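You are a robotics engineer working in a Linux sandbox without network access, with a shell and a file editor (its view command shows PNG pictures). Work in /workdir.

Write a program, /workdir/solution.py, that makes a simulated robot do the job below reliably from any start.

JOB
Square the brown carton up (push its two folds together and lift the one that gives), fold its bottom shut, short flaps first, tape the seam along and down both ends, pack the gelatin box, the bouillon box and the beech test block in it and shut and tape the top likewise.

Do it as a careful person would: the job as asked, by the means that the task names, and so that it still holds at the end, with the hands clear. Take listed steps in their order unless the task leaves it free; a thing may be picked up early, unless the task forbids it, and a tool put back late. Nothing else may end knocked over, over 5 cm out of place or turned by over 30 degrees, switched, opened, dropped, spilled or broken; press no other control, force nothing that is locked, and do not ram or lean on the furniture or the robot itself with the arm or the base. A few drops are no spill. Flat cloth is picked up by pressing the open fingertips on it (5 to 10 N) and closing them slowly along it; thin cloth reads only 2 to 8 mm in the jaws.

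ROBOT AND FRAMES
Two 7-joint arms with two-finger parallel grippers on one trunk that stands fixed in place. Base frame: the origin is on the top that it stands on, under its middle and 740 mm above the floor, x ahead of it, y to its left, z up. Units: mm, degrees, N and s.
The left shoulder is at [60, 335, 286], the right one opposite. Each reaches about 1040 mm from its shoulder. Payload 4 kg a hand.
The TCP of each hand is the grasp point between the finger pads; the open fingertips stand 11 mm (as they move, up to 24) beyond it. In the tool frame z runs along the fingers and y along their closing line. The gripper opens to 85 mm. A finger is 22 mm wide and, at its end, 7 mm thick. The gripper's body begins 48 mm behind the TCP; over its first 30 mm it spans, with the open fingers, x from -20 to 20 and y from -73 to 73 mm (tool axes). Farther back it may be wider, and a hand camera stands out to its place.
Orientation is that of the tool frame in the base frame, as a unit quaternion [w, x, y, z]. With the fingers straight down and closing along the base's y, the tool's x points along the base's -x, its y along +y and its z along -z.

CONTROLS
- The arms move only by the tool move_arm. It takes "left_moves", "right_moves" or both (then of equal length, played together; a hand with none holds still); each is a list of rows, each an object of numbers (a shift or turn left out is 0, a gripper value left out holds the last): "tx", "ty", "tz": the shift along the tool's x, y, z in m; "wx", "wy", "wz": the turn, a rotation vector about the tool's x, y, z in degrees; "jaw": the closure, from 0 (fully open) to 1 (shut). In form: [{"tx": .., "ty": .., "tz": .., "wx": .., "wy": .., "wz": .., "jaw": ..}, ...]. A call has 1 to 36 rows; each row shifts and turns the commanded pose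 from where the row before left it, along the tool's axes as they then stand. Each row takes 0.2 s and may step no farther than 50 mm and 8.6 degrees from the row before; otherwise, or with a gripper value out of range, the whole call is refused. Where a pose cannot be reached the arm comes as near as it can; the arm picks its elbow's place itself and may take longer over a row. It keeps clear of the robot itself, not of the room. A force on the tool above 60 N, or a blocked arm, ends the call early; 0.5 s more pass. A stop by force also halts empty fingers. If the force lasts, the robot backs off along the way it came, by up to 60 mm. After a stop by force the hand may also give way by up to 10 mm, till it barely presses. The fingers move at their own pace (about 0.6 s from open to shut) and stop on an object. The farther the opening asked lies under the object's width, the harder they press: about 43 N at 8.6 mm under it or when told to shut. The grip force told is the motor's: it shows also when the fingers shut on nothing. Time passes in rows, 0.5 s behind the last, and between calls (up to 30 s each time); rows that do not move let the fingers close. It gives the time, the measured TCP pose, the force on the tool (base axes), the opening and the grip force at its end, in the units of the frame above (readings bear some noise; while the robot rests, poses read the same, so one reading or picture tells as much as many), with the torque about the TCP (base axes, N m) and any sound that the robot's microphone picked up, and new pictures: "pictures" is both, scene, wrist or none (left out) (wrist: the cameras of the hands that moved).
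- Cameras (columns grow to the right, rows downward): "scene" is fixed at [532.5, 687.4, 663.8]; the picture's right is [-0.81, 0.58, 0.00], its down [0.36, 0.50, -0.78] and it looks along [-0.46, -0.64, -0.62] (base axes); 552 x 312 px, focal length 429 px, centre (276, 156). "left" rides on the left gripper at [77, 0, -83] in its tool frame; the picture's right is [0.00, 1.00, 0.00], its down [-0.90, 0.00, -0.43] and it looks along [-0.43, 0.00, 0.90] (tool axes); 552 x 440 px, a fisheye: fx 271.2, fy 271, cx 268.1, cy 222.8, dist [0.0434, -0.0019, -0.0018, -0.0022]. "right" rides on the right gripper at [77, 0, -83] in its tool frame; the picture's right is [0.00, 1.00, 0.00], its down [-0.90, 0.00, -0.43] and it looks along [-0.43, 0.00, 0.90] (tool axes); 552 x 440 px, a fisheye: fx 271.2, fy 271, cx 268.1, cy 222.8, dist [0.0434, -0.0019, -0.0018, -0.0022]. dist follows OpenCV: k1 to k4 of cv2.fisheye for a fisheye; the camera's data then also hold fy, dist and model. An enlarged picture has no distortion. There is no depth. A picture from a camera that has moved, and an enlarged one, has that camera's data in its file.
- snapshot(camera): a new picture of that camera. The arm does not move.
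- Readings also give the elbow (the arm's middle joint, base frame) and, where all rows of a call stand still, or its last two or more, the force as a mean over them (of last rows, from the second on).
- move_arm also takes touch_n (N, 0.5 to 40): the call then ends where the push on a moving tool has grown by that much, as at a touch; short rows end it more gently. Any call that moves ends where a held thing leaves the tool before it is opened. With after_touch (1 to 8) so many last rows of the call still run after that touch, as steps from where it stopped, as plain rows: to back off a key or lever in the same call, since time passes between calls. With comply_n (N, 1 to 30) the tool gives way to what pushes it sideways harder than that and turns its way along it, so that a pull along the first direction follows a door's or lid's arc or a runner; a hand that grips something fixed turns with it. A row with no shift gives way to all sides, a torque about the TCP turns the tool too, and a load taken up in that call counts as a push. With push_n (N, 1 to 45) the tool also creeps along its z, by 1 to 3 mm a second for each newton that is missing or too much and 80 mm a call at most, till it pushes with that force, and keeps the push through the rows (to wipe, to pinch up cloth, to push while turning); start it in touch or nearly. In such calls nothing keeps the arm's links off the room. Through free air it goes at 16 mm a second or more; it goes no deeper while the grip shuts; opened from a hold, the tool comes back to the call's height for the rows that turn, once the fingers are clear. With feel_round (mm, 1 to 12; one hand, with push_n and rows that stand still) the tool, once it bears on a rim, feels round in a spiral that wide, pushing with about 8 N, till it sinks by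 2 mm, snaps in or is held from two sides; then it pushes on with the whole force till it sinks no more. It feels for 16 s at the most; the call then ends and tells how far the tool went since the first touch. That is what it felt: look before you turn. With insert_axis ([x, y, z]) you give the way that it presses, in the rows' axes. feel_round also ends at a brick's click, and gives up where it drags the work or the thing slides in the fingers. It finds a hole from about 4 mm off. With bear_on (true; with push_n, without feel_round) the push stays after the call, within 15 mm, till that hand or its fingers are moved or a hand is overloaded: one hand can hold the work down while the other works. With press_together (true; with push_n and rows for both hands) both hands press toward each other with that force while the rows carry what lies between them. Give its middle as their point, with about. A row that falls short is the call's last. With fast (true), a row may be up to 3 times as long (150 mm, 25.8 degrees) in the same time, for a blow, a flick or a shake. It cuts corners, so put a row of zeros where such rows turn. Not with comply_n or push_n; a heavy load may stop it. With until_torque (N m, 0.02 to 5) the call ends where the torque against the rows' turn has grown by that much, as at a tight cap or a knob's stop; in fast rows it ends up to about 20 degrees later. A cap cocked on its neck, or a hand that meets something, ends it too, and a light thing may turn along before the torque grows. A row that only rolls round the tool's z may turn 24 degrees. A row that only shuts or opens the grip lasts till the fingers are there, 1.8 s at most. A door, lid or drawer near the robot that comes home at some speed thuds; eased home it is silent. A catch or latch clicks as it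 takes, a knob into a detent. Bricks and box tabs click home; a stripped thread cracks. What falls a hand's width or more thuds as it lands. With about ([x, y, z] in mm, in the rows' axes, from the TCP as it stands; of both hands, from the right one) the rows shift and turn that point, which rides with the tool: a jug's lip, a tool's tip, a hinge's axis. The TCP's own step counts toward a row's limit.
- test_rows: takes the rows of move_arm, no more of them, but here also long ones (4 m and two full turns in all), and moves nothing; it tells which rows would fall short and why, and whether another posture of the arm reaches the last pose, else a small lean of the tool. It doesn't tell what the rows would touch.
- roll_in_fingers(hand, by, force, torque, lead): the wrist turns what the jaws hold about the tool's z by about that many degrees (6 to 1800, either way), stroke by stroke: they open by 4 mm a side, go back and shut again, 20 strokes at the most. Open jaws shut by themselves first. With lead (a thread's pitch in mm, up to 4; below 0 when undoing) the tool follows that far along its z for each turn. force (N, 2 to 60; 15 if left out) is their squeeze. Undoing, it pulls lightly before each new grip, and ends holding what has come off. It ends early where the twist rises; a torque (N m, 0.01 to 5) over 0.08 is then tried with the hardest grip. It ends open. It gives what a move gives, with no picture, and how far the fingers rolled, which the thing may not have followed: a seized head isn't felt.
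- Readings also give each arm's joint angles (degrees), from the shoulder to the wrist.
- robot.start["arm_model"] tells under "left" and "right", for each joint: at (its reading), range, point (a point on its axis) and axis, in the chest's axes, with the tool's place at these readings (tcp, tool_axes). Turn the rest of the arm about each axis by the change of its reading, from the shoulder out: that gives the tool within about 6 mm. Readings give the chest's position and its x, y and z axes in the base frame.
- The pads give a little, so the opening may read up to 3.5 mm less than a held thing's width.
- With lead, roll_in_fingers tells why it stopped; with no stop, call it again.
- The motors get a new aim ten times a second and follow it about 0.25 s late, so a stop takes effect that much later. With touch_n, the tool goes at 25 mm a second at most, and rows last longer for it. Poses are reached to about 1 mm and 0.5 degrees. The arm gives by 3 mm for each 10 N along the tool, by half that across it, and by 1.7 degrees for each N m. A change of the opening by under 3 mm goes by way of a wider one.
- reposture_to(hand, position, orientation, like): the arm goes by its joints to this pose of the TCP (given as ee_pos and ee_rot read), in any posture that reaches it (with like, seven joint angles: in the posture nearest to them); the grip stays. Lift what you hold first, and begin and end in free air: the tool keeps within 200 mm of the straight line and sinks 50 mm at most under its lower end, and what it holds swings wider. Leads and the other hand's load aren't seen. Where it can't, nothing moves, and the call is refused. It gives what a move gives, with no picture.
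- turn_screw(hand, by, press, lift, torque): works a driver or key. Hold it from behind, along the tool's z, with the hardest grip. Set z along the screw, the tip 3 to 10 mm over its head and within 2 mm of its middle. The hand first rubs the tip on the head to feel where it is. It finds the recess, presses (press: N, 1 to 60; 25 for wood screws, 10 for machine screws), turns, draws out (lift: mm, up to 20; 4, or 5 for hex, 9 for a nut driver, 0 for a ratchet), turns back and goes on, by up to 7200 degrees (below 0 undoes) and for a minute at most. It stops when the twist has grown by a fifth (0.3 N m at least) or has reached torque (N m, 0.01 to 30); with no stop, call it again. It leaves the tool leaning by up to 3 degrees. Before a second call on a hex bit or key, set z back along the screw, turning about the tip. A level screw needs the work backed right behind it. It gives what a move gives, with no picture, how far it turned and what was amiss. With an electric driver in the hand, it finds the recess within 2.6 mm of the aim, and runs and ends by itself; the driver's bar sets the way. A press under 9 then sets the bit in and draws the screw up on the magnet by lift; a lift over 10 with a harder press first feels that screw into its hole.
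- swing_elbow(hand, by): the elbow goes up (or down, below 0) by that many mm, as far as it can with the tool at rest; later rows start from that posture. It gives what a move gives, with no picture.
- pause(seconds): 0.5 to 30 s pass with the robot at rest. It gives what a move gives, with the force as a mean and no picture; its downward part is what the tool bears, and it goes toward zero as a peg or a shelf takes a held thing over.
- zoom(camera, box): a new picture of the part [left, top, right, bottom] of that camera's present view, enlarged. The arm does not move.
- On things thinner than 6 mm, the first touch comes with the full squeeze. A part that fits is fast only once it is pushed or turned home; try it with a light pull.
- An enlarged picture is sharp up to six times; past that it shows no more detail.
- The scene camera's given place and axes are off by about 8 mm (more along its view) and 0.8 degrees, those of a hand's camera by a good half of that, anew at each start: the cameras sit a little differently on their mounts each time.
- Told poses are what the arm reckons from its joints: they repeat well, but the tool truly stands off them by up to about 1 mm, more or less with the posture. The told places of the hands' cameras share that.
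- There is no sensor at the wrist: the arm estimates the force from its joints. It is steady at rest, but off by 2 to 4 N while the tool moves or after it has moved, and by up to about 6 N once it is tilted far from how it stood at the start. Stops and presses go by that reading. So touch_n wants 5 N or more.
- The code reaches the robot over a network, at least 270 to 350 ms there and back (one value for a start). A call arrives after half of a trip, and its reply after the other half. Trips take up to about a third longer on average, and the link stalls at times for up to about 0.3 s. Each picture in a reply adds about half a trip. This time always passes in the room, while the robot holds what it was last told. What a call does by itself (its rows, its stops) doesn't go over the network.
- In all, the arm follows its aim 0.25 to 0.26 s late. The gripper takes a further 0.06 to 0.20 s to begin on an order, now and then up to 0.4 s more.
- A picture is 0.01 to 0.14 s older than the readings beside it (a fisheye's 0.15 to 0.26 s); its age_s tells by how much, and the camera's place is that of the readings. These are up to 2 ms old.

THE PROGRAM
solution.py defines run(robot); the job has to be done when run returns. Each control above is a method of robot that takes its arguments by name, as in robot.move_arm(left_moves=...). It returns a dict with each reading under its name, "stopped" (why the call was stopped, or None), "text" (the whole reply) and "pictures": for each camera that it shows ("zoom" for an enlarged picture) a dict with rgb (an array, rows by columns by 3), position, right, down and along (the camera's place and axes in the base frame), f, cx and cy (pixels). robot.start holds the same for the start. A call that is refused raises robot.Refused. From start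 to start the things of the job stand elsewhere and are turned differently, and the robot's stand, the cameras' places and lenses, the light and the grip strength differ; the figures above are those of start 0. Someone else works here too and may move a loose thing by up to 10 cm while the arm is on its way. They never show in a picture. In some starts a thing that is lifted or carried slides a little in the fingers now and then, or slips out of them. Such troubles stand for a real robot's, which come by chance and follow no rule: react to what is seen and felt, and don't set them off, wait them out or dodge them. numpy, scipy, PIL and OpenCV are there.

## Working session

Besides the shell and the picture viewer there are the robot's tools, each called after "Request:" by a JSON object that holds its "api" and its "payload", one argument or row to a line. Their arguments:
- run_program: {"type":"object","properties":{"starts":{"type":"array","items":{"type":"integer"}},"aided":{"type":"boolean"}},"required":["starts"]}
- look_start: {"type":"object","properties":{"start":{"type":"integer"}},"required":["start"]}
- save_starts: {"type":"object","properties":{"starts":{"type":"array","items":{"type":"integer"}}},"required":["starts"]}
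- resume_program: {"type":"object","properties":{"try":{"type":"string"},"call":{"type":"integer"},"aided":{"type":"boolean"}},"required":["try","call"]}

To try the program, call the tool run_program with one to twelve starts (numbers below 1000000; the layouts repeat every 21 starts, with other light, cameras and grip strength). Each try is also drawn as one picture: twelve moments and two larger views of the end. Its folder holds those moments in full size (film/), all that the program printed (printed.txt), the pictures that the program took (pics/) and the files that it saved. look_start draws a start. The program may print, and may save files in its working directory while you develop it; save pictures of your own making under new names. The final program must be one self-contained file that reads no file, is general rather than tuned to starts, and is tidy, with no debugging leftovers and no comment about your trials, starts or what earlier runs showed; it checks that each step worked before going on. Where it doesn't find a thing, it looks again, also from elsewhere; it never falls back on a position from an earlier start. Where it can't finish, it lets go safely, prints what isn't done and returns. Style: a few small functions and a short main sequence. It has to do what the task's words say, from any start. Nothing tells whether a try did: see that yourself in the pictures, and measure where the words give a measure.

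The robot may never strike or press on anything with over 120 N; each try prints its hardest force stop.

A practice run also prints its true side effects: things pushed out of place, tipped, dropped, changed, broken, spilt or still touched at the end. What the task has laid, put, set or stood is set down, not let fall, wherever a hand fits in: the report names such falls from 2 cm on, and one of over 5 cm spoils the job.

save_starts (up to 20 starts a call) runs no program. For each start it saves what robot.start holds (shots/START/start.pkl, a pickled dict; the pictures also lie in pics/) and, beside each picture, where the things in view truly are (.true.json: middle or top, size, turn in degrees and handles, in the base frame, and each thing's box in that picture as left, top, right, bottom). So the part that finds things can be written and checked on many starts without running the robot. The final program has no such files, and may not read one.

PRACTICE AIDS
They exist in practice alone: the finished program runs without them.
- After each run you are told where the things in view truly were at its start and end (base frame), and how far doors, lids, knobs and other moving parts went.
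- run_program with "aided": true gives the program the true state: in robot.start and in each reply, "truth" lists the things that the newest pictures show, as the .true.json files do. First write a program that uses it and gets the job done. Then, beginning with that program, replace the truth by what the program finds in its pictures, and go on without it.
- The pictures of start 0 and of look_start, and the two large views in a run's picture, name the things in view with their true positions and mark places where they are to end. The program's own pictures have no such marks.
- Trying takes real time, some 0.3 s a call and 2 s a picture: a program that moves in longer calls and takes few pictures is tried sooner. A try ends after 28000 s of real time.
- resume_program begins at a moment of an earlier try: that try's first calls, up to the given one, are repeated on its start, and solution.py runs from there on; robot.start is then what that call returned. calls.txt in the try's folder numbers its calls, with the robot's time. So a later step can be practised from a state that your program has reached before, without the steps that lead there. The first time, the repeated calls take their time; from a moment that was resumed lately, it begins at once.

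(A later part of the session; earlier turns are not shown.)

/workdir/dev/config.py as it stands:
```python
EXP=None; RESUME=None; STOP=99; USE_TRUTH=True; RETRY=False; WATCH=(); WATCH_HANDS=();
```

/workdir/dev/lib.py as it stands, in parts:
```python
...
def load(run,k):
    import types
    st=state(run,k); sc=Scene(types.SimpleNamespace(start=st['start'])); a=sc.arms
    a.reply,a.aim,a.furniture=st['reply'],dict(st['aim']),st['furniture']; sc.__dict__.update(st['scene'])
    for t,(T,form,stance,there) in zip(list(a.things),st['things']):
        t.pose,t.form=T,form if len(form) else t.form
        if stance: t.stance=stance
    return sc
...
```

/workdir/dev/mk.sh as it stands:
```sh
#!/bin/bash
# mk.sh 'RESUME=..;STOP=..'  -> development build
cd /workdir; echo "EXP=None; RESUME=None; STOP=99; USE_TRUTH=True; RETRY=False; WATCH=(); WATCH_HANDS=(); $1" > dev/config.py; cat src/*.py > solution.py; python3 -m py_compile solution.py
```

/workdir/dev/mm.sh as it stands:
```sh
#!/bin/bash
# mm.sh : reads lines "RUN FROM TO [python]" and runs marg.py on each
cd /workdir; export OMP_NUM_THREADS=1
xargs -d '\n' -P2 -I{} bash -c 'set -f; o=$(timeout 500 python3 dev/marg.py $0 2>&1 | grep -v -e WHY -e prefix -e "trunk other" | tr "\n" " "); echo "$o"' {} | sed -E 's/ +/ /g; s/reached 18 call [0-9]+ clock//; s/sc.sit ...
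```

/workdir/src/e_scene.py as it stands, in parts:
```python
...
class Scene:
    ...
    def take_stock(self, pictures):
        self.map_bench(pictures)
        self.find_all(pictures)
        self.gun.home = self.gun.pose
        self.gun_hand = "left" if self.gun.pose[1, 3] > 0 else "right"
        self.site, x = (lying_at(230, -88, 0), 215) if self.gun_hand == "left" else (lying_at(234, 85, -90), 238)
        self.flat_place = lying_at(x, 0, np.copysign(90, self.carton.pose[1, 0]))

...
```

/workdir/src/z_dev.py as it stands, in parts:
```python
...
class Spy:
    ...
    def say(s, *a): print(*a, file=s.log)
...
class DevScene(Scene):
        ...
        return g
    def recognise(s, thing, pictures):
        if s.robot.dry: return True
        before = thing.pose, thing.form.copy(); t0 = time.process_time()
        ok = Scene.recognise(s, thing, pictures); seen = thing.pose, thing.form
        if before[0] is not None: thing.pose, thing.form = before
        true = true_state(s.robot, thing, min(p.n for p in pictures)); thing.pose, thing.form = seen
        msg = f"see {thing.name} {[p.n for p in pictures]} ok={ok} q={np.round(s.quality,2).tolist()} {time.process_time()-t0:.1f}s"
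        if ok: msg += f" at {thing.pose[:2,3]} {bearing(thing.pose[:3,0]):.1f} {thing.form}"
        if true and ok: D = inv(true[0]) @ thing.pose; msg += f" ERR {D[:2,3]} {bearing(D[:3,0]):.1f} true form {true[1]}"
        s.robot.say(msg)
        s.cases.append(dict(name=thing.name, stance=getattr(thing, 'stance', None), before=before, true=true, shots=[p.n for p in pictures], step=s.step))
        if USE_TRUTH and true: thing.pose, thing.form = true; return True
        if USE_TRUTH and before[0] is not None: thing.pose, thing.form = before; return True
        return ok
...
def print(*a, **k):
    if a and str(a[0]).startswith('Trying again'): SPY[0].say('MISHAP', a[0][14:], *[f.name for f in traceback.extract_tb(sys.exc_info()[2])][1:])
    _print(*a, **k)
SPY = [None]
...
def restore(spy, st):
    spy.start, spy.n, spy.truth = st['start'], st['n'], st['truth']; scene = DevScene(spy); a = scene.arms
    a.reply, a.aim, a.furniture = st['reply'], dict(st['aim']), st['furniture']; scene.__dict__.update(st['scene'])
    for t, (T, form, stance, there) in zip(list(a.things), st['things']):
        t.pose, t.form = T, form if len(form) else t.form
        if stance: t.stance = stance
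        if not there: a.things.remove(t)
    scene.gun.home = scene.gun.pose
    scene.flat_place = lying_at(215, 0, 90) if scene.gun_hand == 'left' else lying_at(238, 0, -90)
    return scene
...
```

```bash
cd /workdir; sed -i 's/(lying_at(234, 85, -90), 238)/(lying_at(234, 85, -90), 230)/' src/e_scene.py; sed -i 's/lying_at(238, 0, -90)/lying_at(230, 0, -90)/' src/z_dev.py; dev/mk.sh ''; printf '056_start14 1 8\n' | dev/mm.sh;  printf '056_start2 1 11\n' | dev/mm.sh; sed -n '/STEP 10/,$p' /tmp/log.txt | grep 'hop r' | cut -c1-80 | sed -E 's/ +/ /g'; python3 -c "
import pickle;print(pickle.load(open('/workdir/runs/056_start2/state01.pkl','rb'))['truth']['red tape gun'])"
```

```text
start14 reached 8 call 105 clock 287  5push.r:r3F4@11 
_start2 reached 11 call 208 clock 573  10pick.r:j4r31 [10tap r58 z468 27s] 
 #154 t=432 hop r[ 350 -420 380] q=[ -83 34 -110 93 -148 -99 110] off=0 
 #156 t=437 hop r[ 396 -573 494] q=[-43 -24 -18 135 -64 -18 107] off=0 
 #157 t=440 hop r[ 158 -632 451] q=[-34 -53 39 140 -16 16 92] off=0 
 #158 t=443 hop r[ 87 -493 141] q=[-24 -81 96 144 32 50 77] off=0 
 #165 t=465 hop r[ 150 -534 324] q=[ 2 -45 53 120 12 73 28] off=0 
 #166 t=468 hop r[ 273 -216 414] q=[ 27 -9 10 96 -9 96 -21] off=0 
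 #167 t=471 hop r[279 177 468] q=[ 36 39 -45 36 -3 103 -63] off=0 
 #168 t=473 hop r[236 195 450] q=[ 40 46 -56 31 3 108 -77] off=0 
 #193 t=533 hop r[ 366 -524 274] q=[-95 17 -90 115 40 61 0] off=0 
 #194 t=536 hop r[ 350 -580 200] q=[-80 8 -53 136 64 21 -7] off=0 
 #195 t=539 hop r[ 331 -631 197] q=[-102 13 -41 138 89 -16 7] off=0 
 #196 t=541 hop r[ 269 -634 209] q=[-109 14 -20 136 111 -42 -12] off=0 
 #197 t=543 hop r[ 87 -493 141] q=[-143 38 15 143 140 -64 8] off=0 
 #202 t=555 hop r[ 423 -472 321] q=[-91 -6 -30 142 90 -52 -35] off=0 
 #203 t=558 hop r[ 463 -642 345] q=[-93 6 -64 117 54 19 -42] off=0 
 #204 t=562 hop r[ 350 -420 380] q=[-95 17 -98 93 17 90 -49] off=0 
{'name': 'red tape gun', 'centre': [202.0, -494.0, 29.0], 'size': [307.0, 125.0, 58.0], 'yaw': -9.0, 'tilt': 0, 'foot_top_z': [0.0, 58.0], 'handles': [[107.0, -496.0, 29.0]], 'n': 19}
```

```bash
cd /workdir; for d in runs/042* runs/056*; do echo -n "$(basename $d | cut -c1-3,10-) $(date -r $d/state00.pkl +%H:%M:%S)-$(date -r $d/log.txt +%H:%M:%S) | "; done; echo; sed -i 's/^    def recognise(s, thing, pictures):/    def is_packed(s, item, p):\n        ok = Scene.is_packed(s, item, p); s.robot.say("PACKED", item.name, p.n, ok); return ok\n&/' src/z_dev.py; cat >> src/z_dev.py <<'E'
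_is_taped = is_taped
def is_taped(carton, p, end):
    ok = _is_taped(carton, p, end); SPY[0].say('TAPED', end, p.n, ok); pickle.dump((carton.pose, carton.stance, end), open(f'taped{p.n}.pkl', 'wb')); return ok or not STRICT
E
sed -i 's/EXP=None;/STRICT=False; EXP=None;/' dev/mk.sh; dev/mk.sh 'USE_TRUTH=False;RETRY=3'
```

```text
0421 20:11:12-20:12:50 | 04210 20:11:16-20:12:58 | 04211 20:11:44-20:13:21 | 04213 20:10:52-20:12:36 | 04215 20:11:14-20:12:56 | 04217 20:11:45-20:13:15 | 04218 20:10:52-20:12:36 | 0424 20:11:44-20:13:19 | 0425 20:10:51-20:12:29 | 0426 20:11:16-20:12:55 | 0427 20:11:41-20:13:10 | 0428 20:10:51-20:12:35 | 0561 02:14:11-02:24:03 | 05612 02:14:09-02:37:28 | 05614 02:14:11-02:37:58 | 0562 02:14:13-02:19:26 | 
```

Request:
{"api": "run_program", "payload": {
  "starts": [22,23,25,26,27,28,30,33,35,37,39,40],
  "aided": true
}}

```text
start 22: the program ran to its end; ended at 1502 s after 489 calls; force stops 0; side effects: none; picture: runs/057_start22/film.png
truly, at the start (base frame, mm): brown carton middle [142.0, 80.0, 2.0], turned 90.0 degrees; gelatin box middle [6.0, -207.0, 15.0], turned 13.0 degrees; brown carton inside top [187.0, 80.0, 79.0], turned 90.0 degrees; bouillon box middle [242.0, -248.0, 16.0], turned -101.0 degrees; beech test block middle [165.0, -89.0, 18.0], turned -132.0 degrees; brown carton front bottom flap middle [231.0, 80.0, 2.0], turned to 0.0 degrees (shut 90.0, open 0.0); brown carton left bottom flap middle [227.0, 45.0, 8.0], turned to 0.0 degrees (shut 90.0, open 0.0); brown carton back bottom flap middle [231.0, 230.0, 11.0], turned to 0.0 degrees (shut 90.0, open 0.0); brown carton right bottom flap middle [227.0, 265.0, 4.0], turned to -0.0 degrees (shut 90.0, open 0.0)
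truly, at the end (base frame, mm): brown carton middle [229.0, -165.0, 52.0], turned -180.0 degrees; brown carton left top flap middle [303.0, -87.0, 98.0], turned to 91.0 degrees (shut 90.0, open 0.0); brown carton back top flap middle [230.0, -50.0, 103.0], turned to 90.3 degrees (shut 90.0, open 0.0); brown carton front top flap middle [229.0, -127.0, 103.0], turned to 90.4 degrees (shut 90.0, open 0.0); brown carton left wall middle [341.0, -88.0, 52.0], turned to 90.5 degrees (shut 90.0, open 0.0); brown carton back wall middle [230.0, -11.0, 52.0], turned to 89.5 degrees (shut 90.0, open 0.0); brown carton right top flap middle [156.0, -89.0, 98.0], turned to 91.7 degrees (shut 90.0, open 0.0)
truly, parts that move: brown carton front bottom flap turns from 90 (shut) to 0 (open) degrees: 0 at the start, -0.1 to 90.3 on the way, 90 at the end; brown carton left bottom flap turns from 90 (shut) to 0 (open) degrees: 0 at the start, 0 to 164 on the way, 89.7 at the end; brown carton back bottom flap turns from 90 (shut) to 0 (open) degrees: 0 at the start, 0 to 90.3 on the way, 90 at the end; brown carton right bottom flap turns from 90 (shut) to 0 (open) degrees: -0 at the start, -0 to 162.4 on the way, 89.7 at the end; brown carton back wall turns from 90 (shut) to 0 (open) degrees: 178 at the start, 45 to 178 on the way, 89.5 at the end; brown carton left wall turns from 90 (shut) to 0 (open) degrees: 2 at the start, 2 to 135 on the way, 90.5 at the end; brown carton right wall turns from 90 (shut) to 0 (open) degrees: 2 at the start, 2 to 135 on the way, 90.5 at the end; brown carton back top flap turns from 90 (shut) to 0 (open) degrees: 0 at the start, -75.8 to 90.4 on the way, 90.3 at the end
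Trying again: out of reach for the right and the left arm.
reached 18 call 489 clock 1502 real 2259

start 23: the program ran to its end; ended at 492 s after 154 calls; force stops 0; side effects: loan bouillon is still touched; picture: runs/057_start23/film.png
truly, at the start (base frame, mm): brown carton middle [164.0, -35.0, 2.0], turned -85.0 degrees; gelatin box middle [317.0, 240.0, 15.0], turned 72.0 degrees; brown carton inside top [120.0, -39.0, 79.0], turned -85.0 degrees; bouillon box middle [62.0, 139.0, 16.0], turned 95.0 degrees; beech test block middle [119.0, 230.0, 18.0], turned 38.0 degrees; carton leaflet middle [514.0, -6.0, 133.0], turned -89.0 degrees; brown carton front top flap middle [253.0, -27.0, 2.0], turned to 0.0 degrees (shut 90.0, open 0.0); brown carton left top flap middle [246.0, 8.0, 8.0], turned to 0.0 degrees (shut 90.0, open 0.0); brown carton back top flap middle [266.0, -176.0, 11.0], turned to 0.0 degrees (shut 90.0, open 0.0); brown carton left wall middle [161.0, 0.0, 8.0], turned to 2.0 degrees (shut 90.0, open 0.0); brown carton back wall middle [177.0, -184.0, 11.0], turned to 178.0 degrees (shut 90.0, open 0.0)
truly, at the end (base frame, mm): brown carton middle [164.0, -35.0, 2.0], turned -85.0 degrees; gelatin box middle [433.0, 272.0, 15.0], turned -45.0 degrees; brown carton inside top [120.0, -39.0, 79.0], turned -85.0 degrees; bouillon box middle [-17.0, 207.0, 131.0], turned -148.0 degrees; beech test block middle [119.0, 230.0, 18.0], turned 38.0 degrees; brown carton left bottom flap middle [76.0, -8.0, 8.0], turned to 0.0 degrees (shut 90.0, open 0.0); brown carton front bottom flap middle [76.0, -43.0, 2.0], turned to 0.0 degrees (shut 90.0, open 0.0); brown carton left wall middle [161.0, 0.0, 8.0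], turned to 2.0 degrees (shut 90.0, open 0.0); brown carton left top flap middle [246.0, 8.0, 8.0], turned to 0.0 degrees (shut 90.0, open 0.0); brown carton front top flap middle [253.0, -27.0, 2.0], turned to 0.0 degrees (shut 90.0, open 0.0); brown carton back bottom flap middle [89.0, -192.0, 11.0], turned to 0.0 degrees (shut 90.0, open 0.0)
truly, parts that move: brown carton front top flap turns from 90 (shut) to 0 (open) degrees: 0 at the start, 0 to 0 on the way, 0 at the end; brown carton left top flap turns from 90 (shut) to 0 (open) degrees: 0 at the start, 0 to 0 on the way, 0 at the end; brown carton back top flap turns from 90 (shut) to 0 (open) degrees: 0 at the start, 0 to 0 on the way, 0 at the end; brown carton left wall turns from 90 (shut) to 0 (open) degrees: 2 at the start, 2 to 2 on the way, 2 at the end; brown carton back wall turns from 90 (shut) to 0 (open) degrees: 178 at the start, 178 to 178 on the way, 178 at the end; brown carton back bottom flap turns from 90 (shut) to 0 (open) degrees: 0 at the start, 0 to 0 on the way, 0 at the end; brown carton front bottom flap turns from 90 (shut) to 0 (open) degrees: 0 at the start, 0 to 0 on the way, 0 at the end; brown carton left bottom flap turns from 90 (shut) to 0 (open) degrees: 0 at the start, 0 to 0 on the way, 0 at the end
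Trying again: a move ended early (out of reach).
Trying again: a move ended early (out of reach).
FAILED 2 move the bouillon box out of the way Failed('a move ended early (out of reach)')
reached 2 call 142 clock 492 real 745

start 25: the program ran to its end; ended at 1602 s after 529 calls; force stops 0; side effects: none; picture: runs/057_start25/film.png
truly, at the start (base frame, mm): brown carton middle [44.0, 157.0, 2.0], turned 135.0 degrees; gelatin box middle [106.0, -141.0, 15.0], turned -169.0 degrees; brown carton inside top [75.0, 189.0, 79.0], turned 135.0 degrees; bouillon box middle [255.0, -91.0, 16.0], turned 54.0 degrees; beech test block middle [347.0, 49.0, 18.0], turned -17.0 degrees; brown carton left bottom flap middle [129.0, 192.0, 8.0], turned to 0.0 degrees (shut 90.0, open 0.0); brown carton left wall middle [69.0, 132.0, 8.0], turned to 2.0 degrees (shut 90.0, open 0.0)
truly, at the end (base frame, mm): brown carton middle [224.0, -158.0, 52.0], turned -179.0 degrees; brown carton left top flap middle [299.0, -80.0, 98.0], turned to 91.3 degrees (shut 90.0, open 0.0); brown carton front top flap middle [224.0, -120.0, 103.0], turned to 90.4 degrees (shut 90.0, open 0.0); brown carton left wall middle [337.0, -80.0, 52.0], turned to 90.9 degrees (shut 90.0, open 0.0); brown carton back top flap middle [226.0, -42.0, 103.0], turned to 90.3 degrees (shut 90.0, open 0.0); brown carton back wall middle [226.0, -4.0, 52.0], turned to 89.1 degrees (shut 90.0, open 0.0); blue drive gear middle [543.0, -469.0, 12.0], turned 155.0 degrees
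truly, parts that move: brown carton left bottom flap turns from 90 (shut) to 0 (open) degrees: 0 at the start, 0 to 167.3 on the way, 89.7 at the end; brown carton left wall turns from 90 (shut) to 0 (open) degrees: 2 at the start, 2 to 135 on the way, 90.9 at the end; brown carton front bottom flap turns from 90 (shut) to 0 (open) degrees: 0 at the start, -1.5 to 90.3 on the way, 90 at the end; brown carton left top flap turns from 90 (shut) to 0 (open) degrees: 0 at the start, 0 to 163.4 on the way, 91.3 at the end; brown carton back bottom flap turns from 90 (shut) to 0 (open) degrees: 0 at the start, -1.5 to 90.3 on the way, 90 at the end; brown carton back top flap turns from 90 (shut) to 0 (open) degrees: 0 at the start, -75.5 to 90.4 on the way, 90.3 at the end; brown carton front top flap turns from 90 (shut) to 0 (open) degrees: 0 at the start, -77.4 to 90.4 on the way, 90.4 at the end; brown carton back wall turns from 90 (shut) to 0 (open) degrees: 178 at the start, 45 to 178 on the way, 89.1 at the end
Trying again: out of reach for the right and the left arm.
reached 18 call 528 clock 1601 real 2351

start 26: the program ran to its end; ended at 1506 s after 461 calls; force stops 0; side effects: none; picture: runs/057_start26/film.png
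truly, at the start (base frame, mm): brown carton middle [44.0, 157.0, 2.0], turned 135.0 degrees; gelatin box middle [94.0, -118.0, 15.0], turned -138.0 degrees; brown carton inside top [75.0, 189.0, 79.0], turned 135.0 degrees; bouillon box middle [330.0, -13.0, 16.0], turned 152.0 degrees; beech test block middle [222.0, 10.0, 18.0], turned -60.0 degrees; brown carton left bottom flap middle [129.0, 192.0, 8.0], turned to 0.0 degrees (shut 90.0, open 0.0); brown carton left wall middle [69.0, 132.0, 8.0], turned to 2.0 degrees (shut 90.0, open 0.0); brown carton front bottom flap middle [107.0, 220.0, 2.0], turned to 0.0 degrees (shut 90.0, open 0.0)
truly, at the end (base frame, mm): brown carton middle [228.0, -164.0, 52.0], turned 179.0 degrees; gelatin box middle [189.0, -111.0, 22.0], turned 88.0 degrees; bouillon box middle [256.0, -112.0, 22.0], turned 89.0 degrees; beech test block middle [229.0, -42.0, 21.0], turned -1.0 degrees; brown carton right top flap middle [155.0, -86.0, 96.0], turned to 94.5 degrees (shut 90.0, open 0.0); brown carton left top flap middle [303.0, -88.0, 96.0], turned to 94.3 degrees (shut 90.0, open 0.0); brown carton front top flap middle [227.0, -188.0, 133.0], turned to -38.6 degrees (shut 90.0, open 0.0); brown carton back top flap middle [230.0, 13.0, 133.0], turned to -37.8 degrees (shut 90.0, open 0.0); brown carton right wall middle [117.0, -86.0, 52.0], turned to 90.2 degrees (shut 90.0, open 0.0); brown carton left wall middle [341.0, -88.0, 52.0], turned to 90.2 degrees (shut 90.0, open 0.0); brown carton back wall middle [230.0, -10.0, 52.0], turned to 89.8 degrees (shut 90.0, open 0.0); brown carton right bottom flap middle [155.0, -86.0, 6.0], turned to 89.8 degrees (shut 90.0, open 0.0); brown carton left bottom flap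 middle [302.0, -88.0, 6.0], turned to 89.8 degrees (shut 90.0, open 0.0); brown carton front bottom flap middle [228.0, -126.0, 2.0], turned to 90.1 degrees (shut 90.0, open 0.0); brown carton back bottom flap middle [230.0, -48.0, 2.0], turned to 90.0 degrees (shut 90.0, open 0.0)
truly, parts that move: brown carton left bottom flap turns from 90 (shut) to 0 (open) degrees: 0 at the start, 0 to 166.3 on the way, 89.8 at the end; brown carton left wall turns from 90 (shut) to 0 (open) degrees: 2 at the start, 2 to 135 on the way, 90.2 at the end; brown carton front bottom flap turns from 90 (shut) to 0 (open) degrees: 0 at the start, -0.9 to 90.3 on the way, 90.1 at the end; brown carton left top flap turns from 90 (shut) to 0 (open) degrees: 0 at the start, 0 to 162.9 on the way, 94.3 at the end; brown carton back bottom flap turns from 90 (shut) to 0 (open) degrees: 0 at the start, 0 to 90.3 on the way, 90 at the end; brown carton front top flap turns from 90 (shut) to 0 (open) degrees: 0 at the start, -77.5 to 2.2 on the way, -38.6 at the end; brown carton back top flap turns from 90 (shut) to 0 (open) degrees: 0 at the start, -75.8 to 1.6 on the way, -37.8 at the end; brown carton back wall turns from 90 (shut) to 0 (open) degrees: 178 at the start, 45 to 178 on the way, 89.8 at the end
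Trying again: out of reach for the right and the left arm.
Trying again: out of reach for the right and the left arm.
FAILED 16 fold the top shut Failed('out of reach for the right and the left arm')
reached 16 call 460 clock 1506 real 2049

start 27: the program ran to its end; ended at 1007 s after 333 calls; force stops 0; side effects: none; picture: runs/057_start27/film.png
truly, at the start (base frame, mm): brown carton middle [142.0, 80.0, 2.0], turned 90.0 degrees; gelatin box middle [50.0, -135.0, 15.0], turned -3.0 degrees; brown carton inside top [187.0, 80.0, 79.0], turned 90.0 degrees; bouillon box middle [192.0, -244.0, 16.0], turned -69.0 degrees; beech test block middle [163.0, -70.0, 18.0], turned -13.0 degrees; brown carton back bottom flap middle [231.0, 230.0, 11.0], turned to 0.0 degrees (shut 90.0, open 0.0); brown carton front bottom flap middle [231.0, 80.0, 2.0], turned to 0.0 degrees (shut 90.0, open 0.0); brown carton left bottom flap middle [227.0, 45.0, 8.0], turned to 0.0 degrees (shut 90.0, open 0.0); brown carton back wall middle [142.0, 230.0, 11.0], turned to 178.0 degrees (shut 90.0, open 0.0)
truly, at the end (base frame, mm): gelatin box middle [16.0, -159.0, 15.0], turned 135.0 degrees; brown carton inside top [738.0, 39.0, -661.0], turned -152.0 degrees; bouillon box middle [-81.0, -98.0, 16.0], turned 45.0 degrees; beech test block middle [-63.0, -238.0, 18.0], turned 0.0 degrees
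truly, parts that move: brown carton back bottom flap turns from 90 (shut) to 0 (open) degrees: 0 at the start, 0 to 87 on the way, 29 at the end; brown carton front bottom flap turns from 90 (shut) to 0 (open) degrees: 0 at the start, -0.2 to 90.4 on the way, 90.3 at the end; brown carton left bottom flap turns from 90 (shut) to 0 (open) degrees: 0 at the start, 0 to 165.2 on the way, 90 at the end; brown carton back wall turns from 90 (shut) to 0 (open) degrees: 178 at the start, 45 to 178 on the way, 87.9 at the end; brown carton left wall turns from 90 (shut) to 0 (open) degrees: 2 at the start, 2 to 135 on the way, 92.1 at the end; brown carton back top flap turns from 90 (shut) to 0 (open) degrees: 0 at the start, 0 to 3.1 on the way, 3.1 at the end; brown carton front top flap turns from 90 (shut) to 0 (open) degrees: 0 at the start, -0.5 to 4 on the way, 0.2 at the end; brown carton left top flap turns from 90 (shut) to 0 (open) degrees: 0 at the start, 0 to 0 on the way, 0 at the end
Trying again: the roller does not bear on the carton.
Trying again: the carton is nowhere to be seen.
FAILED 10 tape the bottom Failed('the carton is nowhere to be seen')
reached 10 call 331 clock 1006 real 1449

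start 28: the program ran to its end; ended at 760 s after 225 calls; force stops 0; side effects: none; picture: runs/057_start28/film.png
truly, at the start (base frame, mm): brown carton middle [44.0, 157.0, 2.0], turned 135.0 degrees; gelatin box middle [79.0, -136.0, 15.0], turned -146.0 degrees; brown carton inside top [75.0, 189.0, 79.0], turned 135.0 degrees; bouillon box middle [189.0, 43.0, 16.0], turned -66.0 degrees; beech test block middle [326.0, 57.0, 18.0], turned 140.0 degrees; brown carton left bottom flap middle [129.0, 192.0, 8.0], turned to 0.0 degrees (shut 90.0, open 0.0); brown carton left wall middle [69.0, 132.0, 8.0], turned to 2.0 degrees (shut 90.0, open 0.0)
truly, at the end (base frame, mm): brown carton middle [212.0, -76.0, 2.0], turned 94.0 degrees; gelatin box middle [17.0, -176.0, 15.0], turned 135.0 degrees; bouillon box middle [-192.0, 112.0, 16.0], turned 135.0 degrees; beech test block middle [15.0, 112.0, 18.0], turned -45.0 degrees; brown carton back bottom flap middle [299.0, -43.0, 153.0], turned to 0.0 degrees (shut 90.0, open 0.0); brown carton back wall middle [211.0, -49.0, 153.0], turned to 100.5 degrees (shut 90.0, open 0.0); brown carton left bottom flap middle [304.0, -168.0, 78.0], turned to 0.0 degrees (shut 90.0, open 0.0); brown carton left wall middle [219.0, -174.0, 78.0], turned to 79.5 degrees (shut 90.0, open 0.0); brown carton back top flap middle [122.0, -54.0, 153.0], turned to 0.0 degrees (shut 90.0, open 0.0); brown carton left top flap middle [134.0, -179.0, 78.0], turned to 0.0 degrees (shut 90.0, open 0.0); brown carton right bottom flap middle [289.0, 55.0, 77.0], turned to -0.0 degrees (shut 90.0, open 0.0); brown carton right wall middle [204.0, 50.0, 77.0], turned to 79.5 degrees (shut 90.0, open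 0.0); brown carton front bottom flap middle [301.0, -70.0, 2.0], turned to -0.0 degrees (shut 90.0, open 0.0); brown carton right top flap middle [119.0, 44.0, 77.0], turned to -0.0 degrees (shut 90.0, open 0.0)
truly, parts that move: brown carton left bottom flap turns from 90 (shut) to 0 (open) degrees: 0 at the start, 0 to 0 on the way, 0 at the end; brown carton left wall turns from 90 (shut) to 0 (open) degrees: 2 at the start, 2 to 135 on the way, 79.5 at the end; brown carton front bottom flap turns from 90 (shut) to 0 (open) degrees: 0 at the start, -0.1 to 0.4 on the way, -0 at the end; brown carton left top flap turns from 90 (shut) to 0 (open) degrees: 0 at the start, 0 to 0 on the way, 0 at the end; brown carton back bottom flap turns from 90 (shut) to 0 (open) degrees: 0 at the start, 0 to 0 on the way, 0 at the end; brown carton back top flap turns from 90 (shut) to 0 (open) degrees: 0 at the start, 0 to 0 on the way, 0 at the end; brown carton back wall turns from 90 (shut) to 0 (open) degrees: 178 at the start, 45 to 178 on the way, 100.5 at the end; brown carton front top flap turns from 90 (shut) to 0 (open) degrees: 0 at the start, 0 to 0.1 on the way, 0.1 at the end
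Trying again: the fingers missed the bouillon box.
Trying again: out of reach for the left and the right arm.
Trying again: out of reach for the left and the right arm.
FAILED 7 stand it bottom up Failed('out of reach for the left and the right arm')
reached 7 call 225 clock 760 real 1122

start 30: the program ran to its end; ended at 656 s after 198 calls; force stops 0; side effects: none; picture: runs/057_start30/film.png
truly, at the start (base frame, mm): brown carton middle [161.0, 107.0, 2.0], turned 100.0 degrees; gelatin box middle [69.0, -103.0, 15.0], turned -72.0 degrees; brown carton inside top [205.0, 115.0, 79.0], turned 100.0 degrees; bouillon box middle [207.0, -64.0, 16.0], turned 19.0 degrees; beech test block middle [209.0, -168.0, 18.0], turned 39.0 degrees; brown carton left bottom flap middle [251.0, 87.0, 8.0], turned to 0.0 degrees (shut 90.0, open 0.0); brown carton back bottom flap middle [224.0, 270.0, 11.0], turned to 0.0 degrees (shut 90.0, open 0.0); brown carton front bottom flap middle [249.0, 122.0, 2.0], turned to 0.0 degrees (shut 90.0, open 0.0); brown carton left wall middle [167.0, 73.0, 8.0], turned to 2.0 degrees (shut 90.0, open 0.0)
truly, at the end (base frame, mm): brown carton middle [222.0, -80.0, 2.0], turned 93.0 degrees; gelatin box middle [32.0, -174.0, 15.0], turned 90.0 degrees; bouillon box middle [-64.0, -110.0, 16.0], turned -135.0 degrees; beech test block middle [-110.0, -189.0, 18.0], turned -45.0 degrees; brown carton back bottom flap middle [309.0, -47.0, 153.0], turned to 0.0 degrees (shut 90.0, open 0.0); brown carton back wall middle [221.0, -52.0, 153.0], turned to 100.7 degrees (shut 90.0, open 0.0); brown carton left bottom flap middle [313.0, -172.0, 78.0], turned to 0.7 degrees (shut 90.0, open 0.0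); brown carton back top flap middle [132.0, -57.0, 153.0], turned to 0.0 degrees (shut 90.0, open 0.0); brown carton left wall middle [228.0, -178.0, 78.0], turned to 79.3 degrees (shut 90.0, open 0.0); brown carton left top flap middle [143.0, -183.0, 78.0], turned to 0.0 degrees (shut 90.0, open 0.0); brown carton right bottom flap middle [300.0, 51.0, 77.0], turned to -0.0 degrees (shut 90.0, open 0.0); brown carton right wall middle [215.0, 46.0, 77.0], turned to 79.3 degrees (shut 90.0, open 0.0); brown carton front bottom flap middle [311.0, -74.0, 2.0], turned to -0.0 degrees (shut 90.0, open 0.0); brown carton right top flap middle [130.0, 41.0, 77.0], turned to 0.0 degrees (shut 90.0, open 0.0); red tape gun middle [133.0, 468.0, 29.0], turned 174.0 degrees
truly, parts that move: brown carton left bottom flap turns from 90 (shut) to 0 (open) degrees: 0 at the start, 0 to 0.7 on the way, 0.7 at the end; brown carton back bottom flap turns from 90 (shut) to 0 (open) degrees: 0 at the start, 0 to 0 on the way, 0 at the end; brown carton front bottom flap turns from 90 (shut) to 0 (open) degrees: 0 at the start, -1.2 to 0.1 on the way, -0 at the end; brown carton left wall turns from 90 (shut) to 0 (open) degrees: 2 at the start, 2 to 134.9 on the way, 79.3 at the end; brown carton back wall turns from 90 (shut) to 0 (open) degrees: 178 at the start, 45.1 to 178 on the way, 100.7 at the end; brown carton left top flap turns from 90 (shut) to 0 (open) degrees: 0 at the start, 0 to 0 on the way, 0 at the end; brown carton front top flap turns from 90 (shut) to 0 (open) degrees: 0 at the start, 0 to 0.4 on the way, 0.4 at the end; brown carton back top flap turns from 90 (shut) to 0 (open) degrees: 0 at the start, 0 to 0 on the way, 0 at the end
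Trying again: the beech test block is not where it was.
Trying again: out of reach for the left and the right arm.
Trying again: out of reach for the left and the right arm.
FAILED 7 stand it bottom up Failed('out of reach for the left and the right arm')
reached 7 call 196 clock 656 real 1029

start 33: the program ran to its end; ended at 1670 s after 520 calls; force stops 0; side effects: none; picture: runs/057_start33/film.png
truly, at the start (base frame, mm): brown carton middle [99.0, 123.0, 2.0], turned 123.0 degrees; gelatin box middle [85.0, -157.0, 15.0], turned 148.0 degrees; brown carton inside top [137.0, 147.0, 79.0], turned 123.0 degrees; bouillon box middle [300.0, -28.0, 16.0], turned 61.0 degrees; beech test block middle [194.0, -123.0, 18.0], turned 129.0 degrees; brown carton left bottom flap middle [190.0, 140.0, 8.0], turned to 0.0 degrees (shut 90.0, open 0.0); brown carton front bottom flap middle [174.0, 172.0, 2.0], turned to 0.0 degrees (shut 90.0, open 0.0)
truly, at the end (base frame, mm): brown carton middle [226.0, -166.0, 52.0], turned -179.0 degrees; gelatin box middle [185.0, -111.0, 22.0], turned -90.0 degrees; bouillon box middle [252.0, -112.0, 22.0], turned -89.0 degrees; beech test block middle [222.0, -41.0, 21.0], turned -178.0 degrees; brown carton left top flap middle [299.0, -87.0, 97.0], turned to 92.8 degrees (shut 90.0, open 0.0); brown carton right top flap middle [152.0, -91.0, 95.0], turned to 95.6 degrees (shut 90.0, open 0.0); brown carton front top flap middle [227.0, -189.0, 133.0], turned to -37.8 degrees (shut 90.0, open 0.0); brown carton back top flap middle [224.0, 11.0, 133.0], turned to -37.9 degrees (shut 90.0, open 0.0); brown carton right wall middle [114.0, -91.0, 52.0], turned to 90.4 degrees (shut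 90.0, open 0.0); brown carton left wall middle [337.0, -87.0, 52.0], turned to 90.4 degrees (shut 90.0, open 0.0); brown carton back wall middle [225.0, -12.0, 52.0], turned to 89.6 degrees (shut 90.0, open 0.0); brown carton right bottom flap middle [152.0, -91.0, 5.0], turned to 89.7 degrees (shut 90.0, open 0.0); brown carton left bottom flap middle [299.0, -87.0, 5.0], turned to 89.7 degrees (shut 90.0, open 0.0); brown carton front bottom flap middle [226.0, -128.0, 2.0], turned to 90.0 degrees (shut 90.0, open 0.0); brown carton back bottom flap middle [225.0, -50.0, 2.0], turned to 90.0 degrees (shut 90.0, open 0.0)
truly, parts that move: brown carton left bottom flap turns from 90 (shut) to 0 (open) degrees: 0 at the start, 0 to 163 on the way, 89.7 at the end; brown carton front bottom flap turns from 90 (shut) to 0 (open) degrees: 0 at the start, -0.1 to 90.2 on the way, 90 at the end; brown carton left wall turns from 90 (shut) to 0 (open) degrees: 2 at the start, 2 to 135 on the way, 90.4 at the end; brown carton back bottom flap turns from 90 (shut) to 0 (open) degrees: 0 at the start, 0 to 90.3 on the way, 90 at the end; brown carton left top flap turns from 90 (shut) to 0 (open) degrees: 0 at the start, 0 to 161.3 on the way, 92.8 at the end; brown carton back wall turns from 90 (shut) to 0 (open) degrees: 178 at the start, 45 to 178 on the way, 89.6 at the end; brown carton front top flap turns from 90 (shut) to 0 (open) degrees: 0 at the start, -76.1 to 2 on the way, -37.8 at the end; brown carton right bottom flap turns from 90 (shut) to 0 (open) degrees: -0 at the start, -0 to 164.8 on the way, 89.7 at the end
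Trying again: the tape gun left the fingers.
Trying again: out of reach for the right and the left arm.
Trying again: out of reach for the right and the left arm.
FAILED 16 fold the top shut Failed('out of reach for the right and the left arm')
reached 16 call 518 clock 1670 real 2234

start 35: the program ran to its end; ended at 839 s after 266 calls; force stops 0; side effects: loan tape gun on the floor; picture: runs/057_start35/film.png
truly, at the start (base frame, mm): brown carton middle [194.0, -36.0, 2.0], turned -97.0 degrees; gelatin box middle [201.0, 306.0, 15.0], turned 56.0 degrees; brown carton inside top [150.0, -30.0, 79.0], turned -97.0 degrees; bouillon box middle [180.0, 178.0, 16.0], turned 1.0 degrees; beech test block middle [13.0, 238.0, 18.0], turned -160.0 degrees; carton leaflet middle [484.0, 4.0, 133.0], turned -98.0 degrees; brown carton left top flap middle [283.0, -11.0, 8.0], turned to 0.0 degrees (shut 90.0, open 0.0); brown carton front top flap middle [283.0, -47.0, 2.0], turned to 0.0 degrees (shut 90.0, open 0.0); brown carton left wall middle [199.0, -1.0, 8.0], turned to 2.0 degrees (shut 90.0, open 0.0); brown carton back top flap middle [264.0, -195.0, 11.0], turned to 0.0 degrees (shut 90.0, open 0.0); brown carton left bottom flap middle [115.0, 10.0, 8.0], turned to 0.0 degrees (shut 90.0, open 0.0); brown carton front bottom flap middle [106.0, -24.0, 2.0], turned to 0.0 degrees (shut 90.0, open 0.0); brown carton back wall middle [176.0, -184.0, 11.0], turned to 178.0 degrees (shut 90.0, open 0.0); brown carton back bottom flap middle [87.0, -173.0, 11.0], turned to 0.0 degrees (shut 90.0, open 0.0)
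truly, at the end (base frame, mm): brown carton middle [146.0, 66.0, 127.0], turned -96.0 degrees; gelatin box middle [433.0, 305.0, 15.0], turned 44.0 degrees; bouillon box middle [-32.0, -112.0, 16.0], turned -135.0 degrees; beech test block middle [13.0, 238.0, 18.0], turned -160.0 degrees; brown carton right bottom flap middle [215.0, -18.0, 174.0], turned to 88.4 degrees (shut 90.0, open 0.0); brown carton back bottom flap middle [269.0, 48.0, 201.0], turned to 50.9 degrees (shut 90.0, open 0.0); brown carton right wall middle [210.0, -56.0, 127.0], turned to 88.2 degrees (shut 90.0, open 0.0); brown carton back wall middle [298.0, 45.0, 127.0], turned to 91.8 degrees (shut 90.0, open 0.0); brown carton front bottom flap middle [176.0, 63.0, 201.0], turned to 51.5 degrees (shut 90.0, open 0.0); carton leaflet middle [484.0, 4.0, 133.0], turned -98.0 degrees; brown carton left bottom flap middle [229.0, 129.0, 174.0], turned to 88.4 degrees (shut 90.0, open 0.0); brown carton right top flap middle [210.0, -56.0, 42.0], turned to -0.0 degrees (shut 90.0, open 0.0); brown carton left wall middle [234.0, 167.0, 127.0], turned to 88.2 degrees (shut 90.0, open 0.0); brown carton back top flap middle [298.0, 45.0, 38.0], turned to 0.6 degrees (shut 90.0, open 0.0); brown carton left top flap middle [234.0, 167.0, 42.0], turned to 0.0 degrees (shut 90.0, open 0.0); brown carton front top flap middle [147.0, 66.0, 38.0], turned to 1.8 degrees (shut 90.0, open 0.0)
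truly, parts that move: brown carton left top flap turns from 90 (shut) to 0 (open) degrees: 0 at the start, 0 to 0 on the way, 0 at the end; brown carton front top flap turns from 90 (shut) to 0 (open) degrees: 0 at the start, 0 to 1.9 on the way, 1.8 at the end; brown carton left wall turns from 90 (shut) to 0 (open) degrees: 2 at the start, 2 to 135 on the way, 88.2 at the end; brown carton back top flap turns from 90 (shut) to 0 (open) degrees: 0 at the start, -0.4 to 1.8 on the way, 0.6 at the end; brown carton left bottom flap turns from 90 (shut) to 0 (open) degrees: 0 at the start, 0 to 164.9 on the way, 88.4 at the end; brown carton front bottom flap turns from 90 (shut) to 0 (open) degrees: 0 at the start, -0.1 to 90 on the way, 51.5 at the end; brown carton back wall turns from 90 (shut) to 0 (open) degrees: 178 at the start, 45 to 178 on the way, 91.8 at the end; brown carton back bottom flap turns from 90 (shut) to 0 (open) degrees: 0 at the start, 0 to 88.8 on the way, 50.9 at the end
Trying again: the tape gun left the fingers.
Trying again: the tape gun is nowhere to be seen.
FAILED 10 tape the bottom Failed('the tape gun is nowhere to be seen')
reached 10 call 266 clock 838 real 1258

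start 37: the program ran to its end; ended at 429 s after 114 calls; force stops 0; side effects: none; picture: runs/057_start37/film.png
truly, at the start (base frame, mm): brown carton middle [140.0, 23.0, 2.0], turned 86.0 degrees; gelatin box middle [0.0, -206.0, 15.0], turned -84.0 degrees; brown carton inside top [185.0, 21.0, 79.0], turned 86.0 degrees; bouillon box middle [110.0, -172.0, 16.0], turned -171.0 degrees; beech test block middle [253.0, -210.0, 18.0], turned -85.0 degrees; brown carton front bottom flap middle [229.0, 18.0, 2.0], turned to 0.0 degrees (shut 90.0, open 0.0); brown carton left bottom flap middle [223.0, -17.0, 8.0], turned to 0.0 degrees (shut 90.0, open 0.0); brown carton back bottom flap middle [238.0, 167.0, 11.0], turned to 0.0 degrees (shut 90.0, open 0.0)
truly, at the end (base frame, mm): brown carton middle [140.0, 23.0, 2.0], turned 86.0 degrees; gelatin box middle [0.0, -206.0, 15.0], turned -84.0 degrees; brown carton inside top [185.0, 21.0, 79.0], turned 86.0 degrees; bouillon box middle [-96.0, -173.0, 16.0], turned 90.0 degrees; beech test block middle [249.0, -206.0, 20.0], turned -106.0 degrees; brown carton left bottom flap middle [223.0, -17.0, 8.0], turned to 0.0 degrees (shut 90.0, open 0.0); brown carton left wall middle [138.0, -12.0, 8.0], turned to 2.0 degrees (shut 90.0, open 0.0); brown carton front bottom flap middle [229.0, 18.0, 2.0], turned to 0.0 degrees (shut 90.0, open 0.0); brown carton left top flap middle [54.0, -7.0, 8.0], turned to 0.0 degrees (shut 90.0, open 0.0); brown carton front top flap middle [52.0, 29.0, 2.0], turned to 0.0 degrees (shut 90.0, open 0.0); brown carton back bottom flap middle [238.0, 167.0, 11.0], turned to 0.0 degrees (shut 90.0, open 0.0); brown carton back wall middle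 [150.0, 173.0, 11.0], turned to 178.0 degrees (shut 90.0, open 0.0)
truly, parts that move: brown carton front bottom flap turns from 90 (shut) to 0 (open) degrees: 0 at the start, 0 to 0 on the way, 0 at the end; brown carton left bottom flap turns from 90 (shut) to 0 (open) degrees: 0 at the start, 0 to 0 on the way, 0 at the end; brown carton back bottom flap turns from 90 (shut) to 0 (open) degrees: 0 at the start, 0 to 0 on the way, 0 at the end; brown carton left wall turns from 90 (shut) to 0 (open) degrees: 2 at the start, 2 to 2 on the way, 2 at the end; brown carton back wall turns from 90 (shut) to 0 (open) degrees: 178 at the start, 178 to 178 on the way, 178 at the end; brown carton right bottom flap turns from 90 (shut) to 0 (open) degrees: -0 at the start, -0 to -0 on the way, -0 at the end; brown carton back top flap turns from 90 (shut) to 0 (open) degrees: 0 at the start, 0 to 0 on the way, 0 at the end; brown carton front top flap turns from 90 (shut) to 0 (open) degrees: 0 at the start, 0 to 0 on the way, 0 at the end
Trying again: the bouillon box left the fingers.
Trying again: the beech test block left the fingers.
FAILED 2 move the bouillon box out of the way Failed('the beech test block left the fingers')
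reached 2 call 114 clock 429 real 697

start 39: the program ran to its end; ended at 1740 s after 527 calls; force stops 0; side effects: none; picture: runs/057_start39/film.png
truly, at the start (base frame, mm): brown carton middle [44.0, 157.0, 2.0], turned 135.0 degrees; gelatin box middle [133.0, -175.0, 15.0], turned 8.0 degrees; brown carton inside top [75.0, 189.0, 79.0], turned 135.0 degrees; bouillon box middle [279.0, -71.0, 16.0], turned -33.0 degrees; beech test block middle [132.0, -54.0, 18.0], turned 53.0 degrees; brown carton left bottom flap middle [129.0, 192.0, 8.0], turned to 0.0 degrees (shut 90.0, open 0.0); brown carton left wall middle [69.0, 132.0, 8.0], turned to 2.0 degrees (shut 90.0, open 0.0); brown carton front bottom flap middle [107.0, 220.0, 2.0], turned to 0.0 degrees (shut 90.0, open 0.0)
truly, at the end (base frame, mm): brown carton middle [228.0, -165.0, 52.0], turned -180.0 degrees; gelatin box middle [191.0, -113.0, 22.0], turned -89.0 degrees; brown carton inside top [227.0, -89.0, 8.0], turned -180.0 degrees; bouillon box middle [254.0, -114.0, 22.0], turned 90.0 degrees; beech test block middle [226.0, -42.0, 21.0], turned 1.0 degrees; brown carton left top flap middle [301.0, -88.0, 98.0], turned to 91.9 degrees (shut 90.0, open 0.0); brown carton right top flap middle [154.0, -89.0, 95.0], turned to 96.3 degrees (shut 90.0, open 0.0); brown carton front top flap middle [228.0, -189.0, 133.0], turned to -38.3 degrees (shut 90.0, open 0.0); brown carton back top flap middle [227.0, 12.0, 133.0], turned to -37.6 degrees (shut 90.0, open 0.0); brown carton right wall middle [116.0, -89.0, 52.0], turned to 90.2 degrees (shut 90.0, open 0.0); brown carton left wall middle [339.0, -88.0, 52.0], turned to 90.2 degrees (shut 90.0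, open 0.0); brown carton back wall middle [227.0, -12.0, 52.0], turned to 89.8 degrees (shut 90.0, open 0.0); brown carton right bottom flap middle [154.0, -89.0, 5.0], turned to 89.7 degrees (shut 90.0, open 0.0); brown carton left bottom flap middle [301.0, -88.0, 5.0], turned to 89.7 degrees (shut 90.0, open 0.0); brown carton front bottom flap middle [227.0, -127.0, 2.0], turned to 90.0 degrees (shut 90.0, open 0.0); brown carton back bottom flap middle [228.0, -50.0, 2.0], turned to 90.0 degrees (shut 90.0, open 0.0)
truly, parts that move: brown carton left bottom flap turns from 90 (shut) to 0 (open) degrees: 0 at the start, 0 to 166.7 on the way, 89.7 at the end; brown carton left wall turns from 90 (shut) to 0 (open) degrees: 2 at the start, 2 to 135 on the way, 90.2 at the end; brown carton front bottom flap turns from 90 (shut) to 0 (open) degrees: 0 at the start, -0.1 to 90.3 on the way, 90 at the end; brown carton left top flap turns from 90 (shut) to 0 (open) degrees: 0 at the start, 0 to 161.7 on the way, 91.9 at the end; brown carton back bottom flap turns from 90 (shut) to 0 (open) degrees: 0 at the start, 0 to 90.3 on the way, 90 at the end; brown carton front top flap turns from 90 (shut) to 0 (open) degrees: 0 at the start, -77.1 to 2.1 on the way, -38.3 at the end; brown carton back top flap turns from 90 (shut) to 0 (open) degrees: 0 at the start, -76.1 to 4.1 on the way, -37.6 at the end; brown carton back wall turns from 90 (shut) to 0 (open) degrees: 178 at the start, 45 to 178 on the way, 89.8 at the end
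Trying again: the right arm finds no free way.
Trying again: the right arm finds no free way.
Trying again: out of reach for the right and the left arm.
Trying again: out of reach for the right and the left arm.
FAILED 16 fold the top shut Failed('out of reach for the right and the left arm')
reached 16 call 527 clock 1740 real 2334

start 40: the program ran to its end; ended at 1748 s after 534 calls; force stops 0; side effects: none; picture: runs/057_start40/film.png
truly, at the start (base frame, mm): brown carton middle [28.0, 149.0, 2.0], turned 140.0 degrees; gelatin box middle [92.0, -200.0, 15.0], turned -104.0 degrees; brown carton inside top [57.0, 183.0, 79.0], turned 140.0 degrees; bouillon box middle [175.0, 42.0, 16.0], turned 169.0 degrees; beech test block middle [331.0, -95.0, 18.0], turned 170.0 degrees; brown carton left bottom flap middle [110.0, 191.0, 8.0], turned to 0.0 degrees (shut 90.0, open 0.0); brown carton left wall middle [55.0, 126.0, 8.0], turned to 2.0 degrees (shut 90.0, open 0.0); brown carton front bottom flap middle [85.0, 217.0, 2.0], turned to 0.0 degrees (shut 90.0, open 0.0); brown carton left top flap middle [0.0, 61.0, 8.0], turned to 0.0 degrees (shut 90.0, open 0.0)
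truly, at the end (base frame, mm): brown carton middle [215.0, -168.0, 52.0], turned 179.0 degrees; gelatin box middle [175.0, -116.0, 22.0], turned -91.0 degrees; bouillon box middle [243.0, -120.0, 22.0], turned -91.0 degrees; beech test block middle [216.0, -45.0, 21.0], turned 180.0 degrees; brown carton back top flap middle [216.0, -11.0, 141.0], turned to -4.5 degrees (shut 90.0, open 0.0); brown carton front top flap middle [215.0, -167.0, 141.0], turned to 1.6 degrees (shut 90.0, open 0.0); brown carton right top flap middle [142.0, -89.0, 98.0], turned to 91.1 degrees (shut 90.0, open 0.0); brown carton left top flap middle [289.0, -93.0, 98.0], turned to 92.2 degrees (shut 90.0, open 0.0); brown carton right wall middle [104.0, -89.0, 52.0], turned to 89.3 degrees (shut 90.0, open 0.0); brown carton left wall middle [327.0, -93.0, 52.0], turned to 89.3 degrees (shut 90.0, open 0.0); brown carton back wall middle [216.0, -14.0, 52.0], turned to 90.7 degrees (shut 90.0, open 0.0); brown carton right bottom flap middle [142.0, -89.0, 5.0], turned to 89.7 degrees (shut 90.0, open 0.0); brown carton left bottom flap middle [289.0, -93.0, 5.0], turned to 89.7 degrees (shut 90.0, open 0.0); brown carton back bottom flap middle [215.0, -52.0, 2.0], turned to 90.0 degrees (shut 90.0, open 0.0)
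truly, parts that move: brown carton left bottom flap turns from 90 (shut) to 0 (open) degrees: 0 at the start, 0 to 162.9 on the way, 89.7 at the end; brown carton left wall turns from 90 (shut) to 0 (open) degrees: 2 at the start, 2 to 135 on the way, 89.3 at the end; brown carton front bottom flap turns from 90 (shut) to 0 (open) degrees: 0 at the start, -0.1 to 90.3 on the way, 90 at the end; brown carton left top flap turns from 90 (shut) to 0 (open) degrees: 0 at the start, 0 to 160.9 on the way, 92.2 at the end; brown carton back top flap turns from 90 (shut) to 0 (open) degrees: 0 at the start, -76 to 9.9 on the way, -4.5 at the end; brown carton back wall turns from 90 (shut) to 0 (open) degrees: 178 at the start, 45 to 178 on the way, 90.7 at the end; brown carton back bottom flap turns from 90 (shut) to 0 (open) degrees: 0 at the start, 0 to 90.3 on the way, 90 at the end; brown carton front top flap turns from 90 (shut) to 0 (open) degrees: 0 at the start, -77 to 16.1 on the way, 1.6 at the end
Trying again: the left arm finds no free way.
Trying again: no arm can reach the bouillon box.
Trying again: the long flaps jam on the short ones.
Trying again: out of reach for the right and the left arm.
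FAILED 16 fold the top shut Failed('out of reach for the right and the left arm')
reached 16 call 534 clock 1748 real 2379
```

```bash
cd /workdir; cp -r src /tmp/src_057; dev/mk.sh ''; export OMP_NUM_THREADS=1; for a in "057_start26 16 17" "057_start28 7 8" "057_start30 7 8"; do python3 dev/marg.py $a 2>&1 | cut -c1-170; done; grep -h -B0 MISHAP runs/057_start2[25]/log.txt | cut -c1-150; grep -c REFUSED runs/057*/log.txt | sed 's/runs.057_start//; s/.log.txt//' | tr '\n' ' '; grep -H -e TAPED runs/057*/log.txt | sed 's/runs.057_start//; s/.log.txt:TAPED//' | tr '\n' ';';  grep -h PACKED runs/057*/log.txt | awk '{print $NF}' | sort | uniq -c
```

```text
start26 WHY right runs 0 stretch [314. 261. 277. 285. 277. 266. 250. 244. 242. 237. 244.]
   prefix [(1, 127), (3, 117), (5, 107), (7, 107), (9, 107), (11, 107), (13, 75), (15, 64), (17, 57), (19, 0), (21, 0)]
WHY left runs 122 stretch [410. 371. 395. 402. 388. 372. 352. 349. 352. 352. 369.]
   trunk other self self2 furn*5 things table [132.   0. 153. 207. 464. 528. 350. 507. 296. 206. 224.]
FAILED 16 fold the top shut Failed('out of reach for the right and the left arm')
reached 16 call 391 clock 1232 real 2
  
start28 WHY left runs 0 stretch [275. 269. 267. 265. 265. 267. 268. 267. 264. 259. 254. 248. 242. 238. 237. 239. 245. 255.]
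   prefix [(1, 109), (3, 79), (5, 79), (7, 79), (9, 78), (11, 64), (13, 38), (15, 0), (17, 0)]
WHY right runs 26 stretch [359. 344. 334. 334. 331. 330. 327. 321. 314. 305. 294. 283. 272. 262. 254. 250. 250. 254.]
   trunk other self self2 furn*5 things table [ 65. 299.  54.  71. 167. 993.  68.  39. 249. 133.  50.]
FAILED 7 stand it bottom up Failed('out of reach for the left and the right arm')
reached 7 call 161 clock 560 real 1
  
start30 WHY left runs 5 stretch [278. 273. 271. 263. 269. 271. 272. 270. 267. 262. 255. 248. 242. 238. 236. 238. 244. 254.]
   trunk other self self2 furn*5 things table [ 71. 361.  81. 255. 350. -14. 617. 774. 161.  -3.   0.]
WHY right runs 26 stretch [375. 359. 350. 344. 347. 345. 341. 335. 327. 316. 305. 292. 279. 268. 259. 254. 252. 256.]
   trunk other self self2 furn*5 things table [ 71. 318.  88. 198. 409. 877.  15. 275. 314. 170.  50.]
FAILED 7 stand it bottom up Failed('out of reach for the left and the right arm')
reached 7 call 147 clock 504 real 0
  
MISHAP out of reach for the right and the left arm. fold_flaps bend_flaps approach reach best_postures
--
MISHAP out of reach for the right and the left arm. fold_flaps bend_flaps approach reach best_postures
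22:0 23:12 25:1 26:1 27:2 28:0 30:2 33:2 35:0 37:0 39:0 40:0 22 -1 236 True;22 1 239 True;22 -1 486 False;22 1 489 True;25 -1 286 True;25 1 290 True;25 -1 524 False;25 1 528 True;26 -1 273 True;26 1 277 True;33 -1 321 False;33 1 325 True;39 -1 250 True;39 1 255 True;40 -1 283 True;40 1 287 True;     18 True
```

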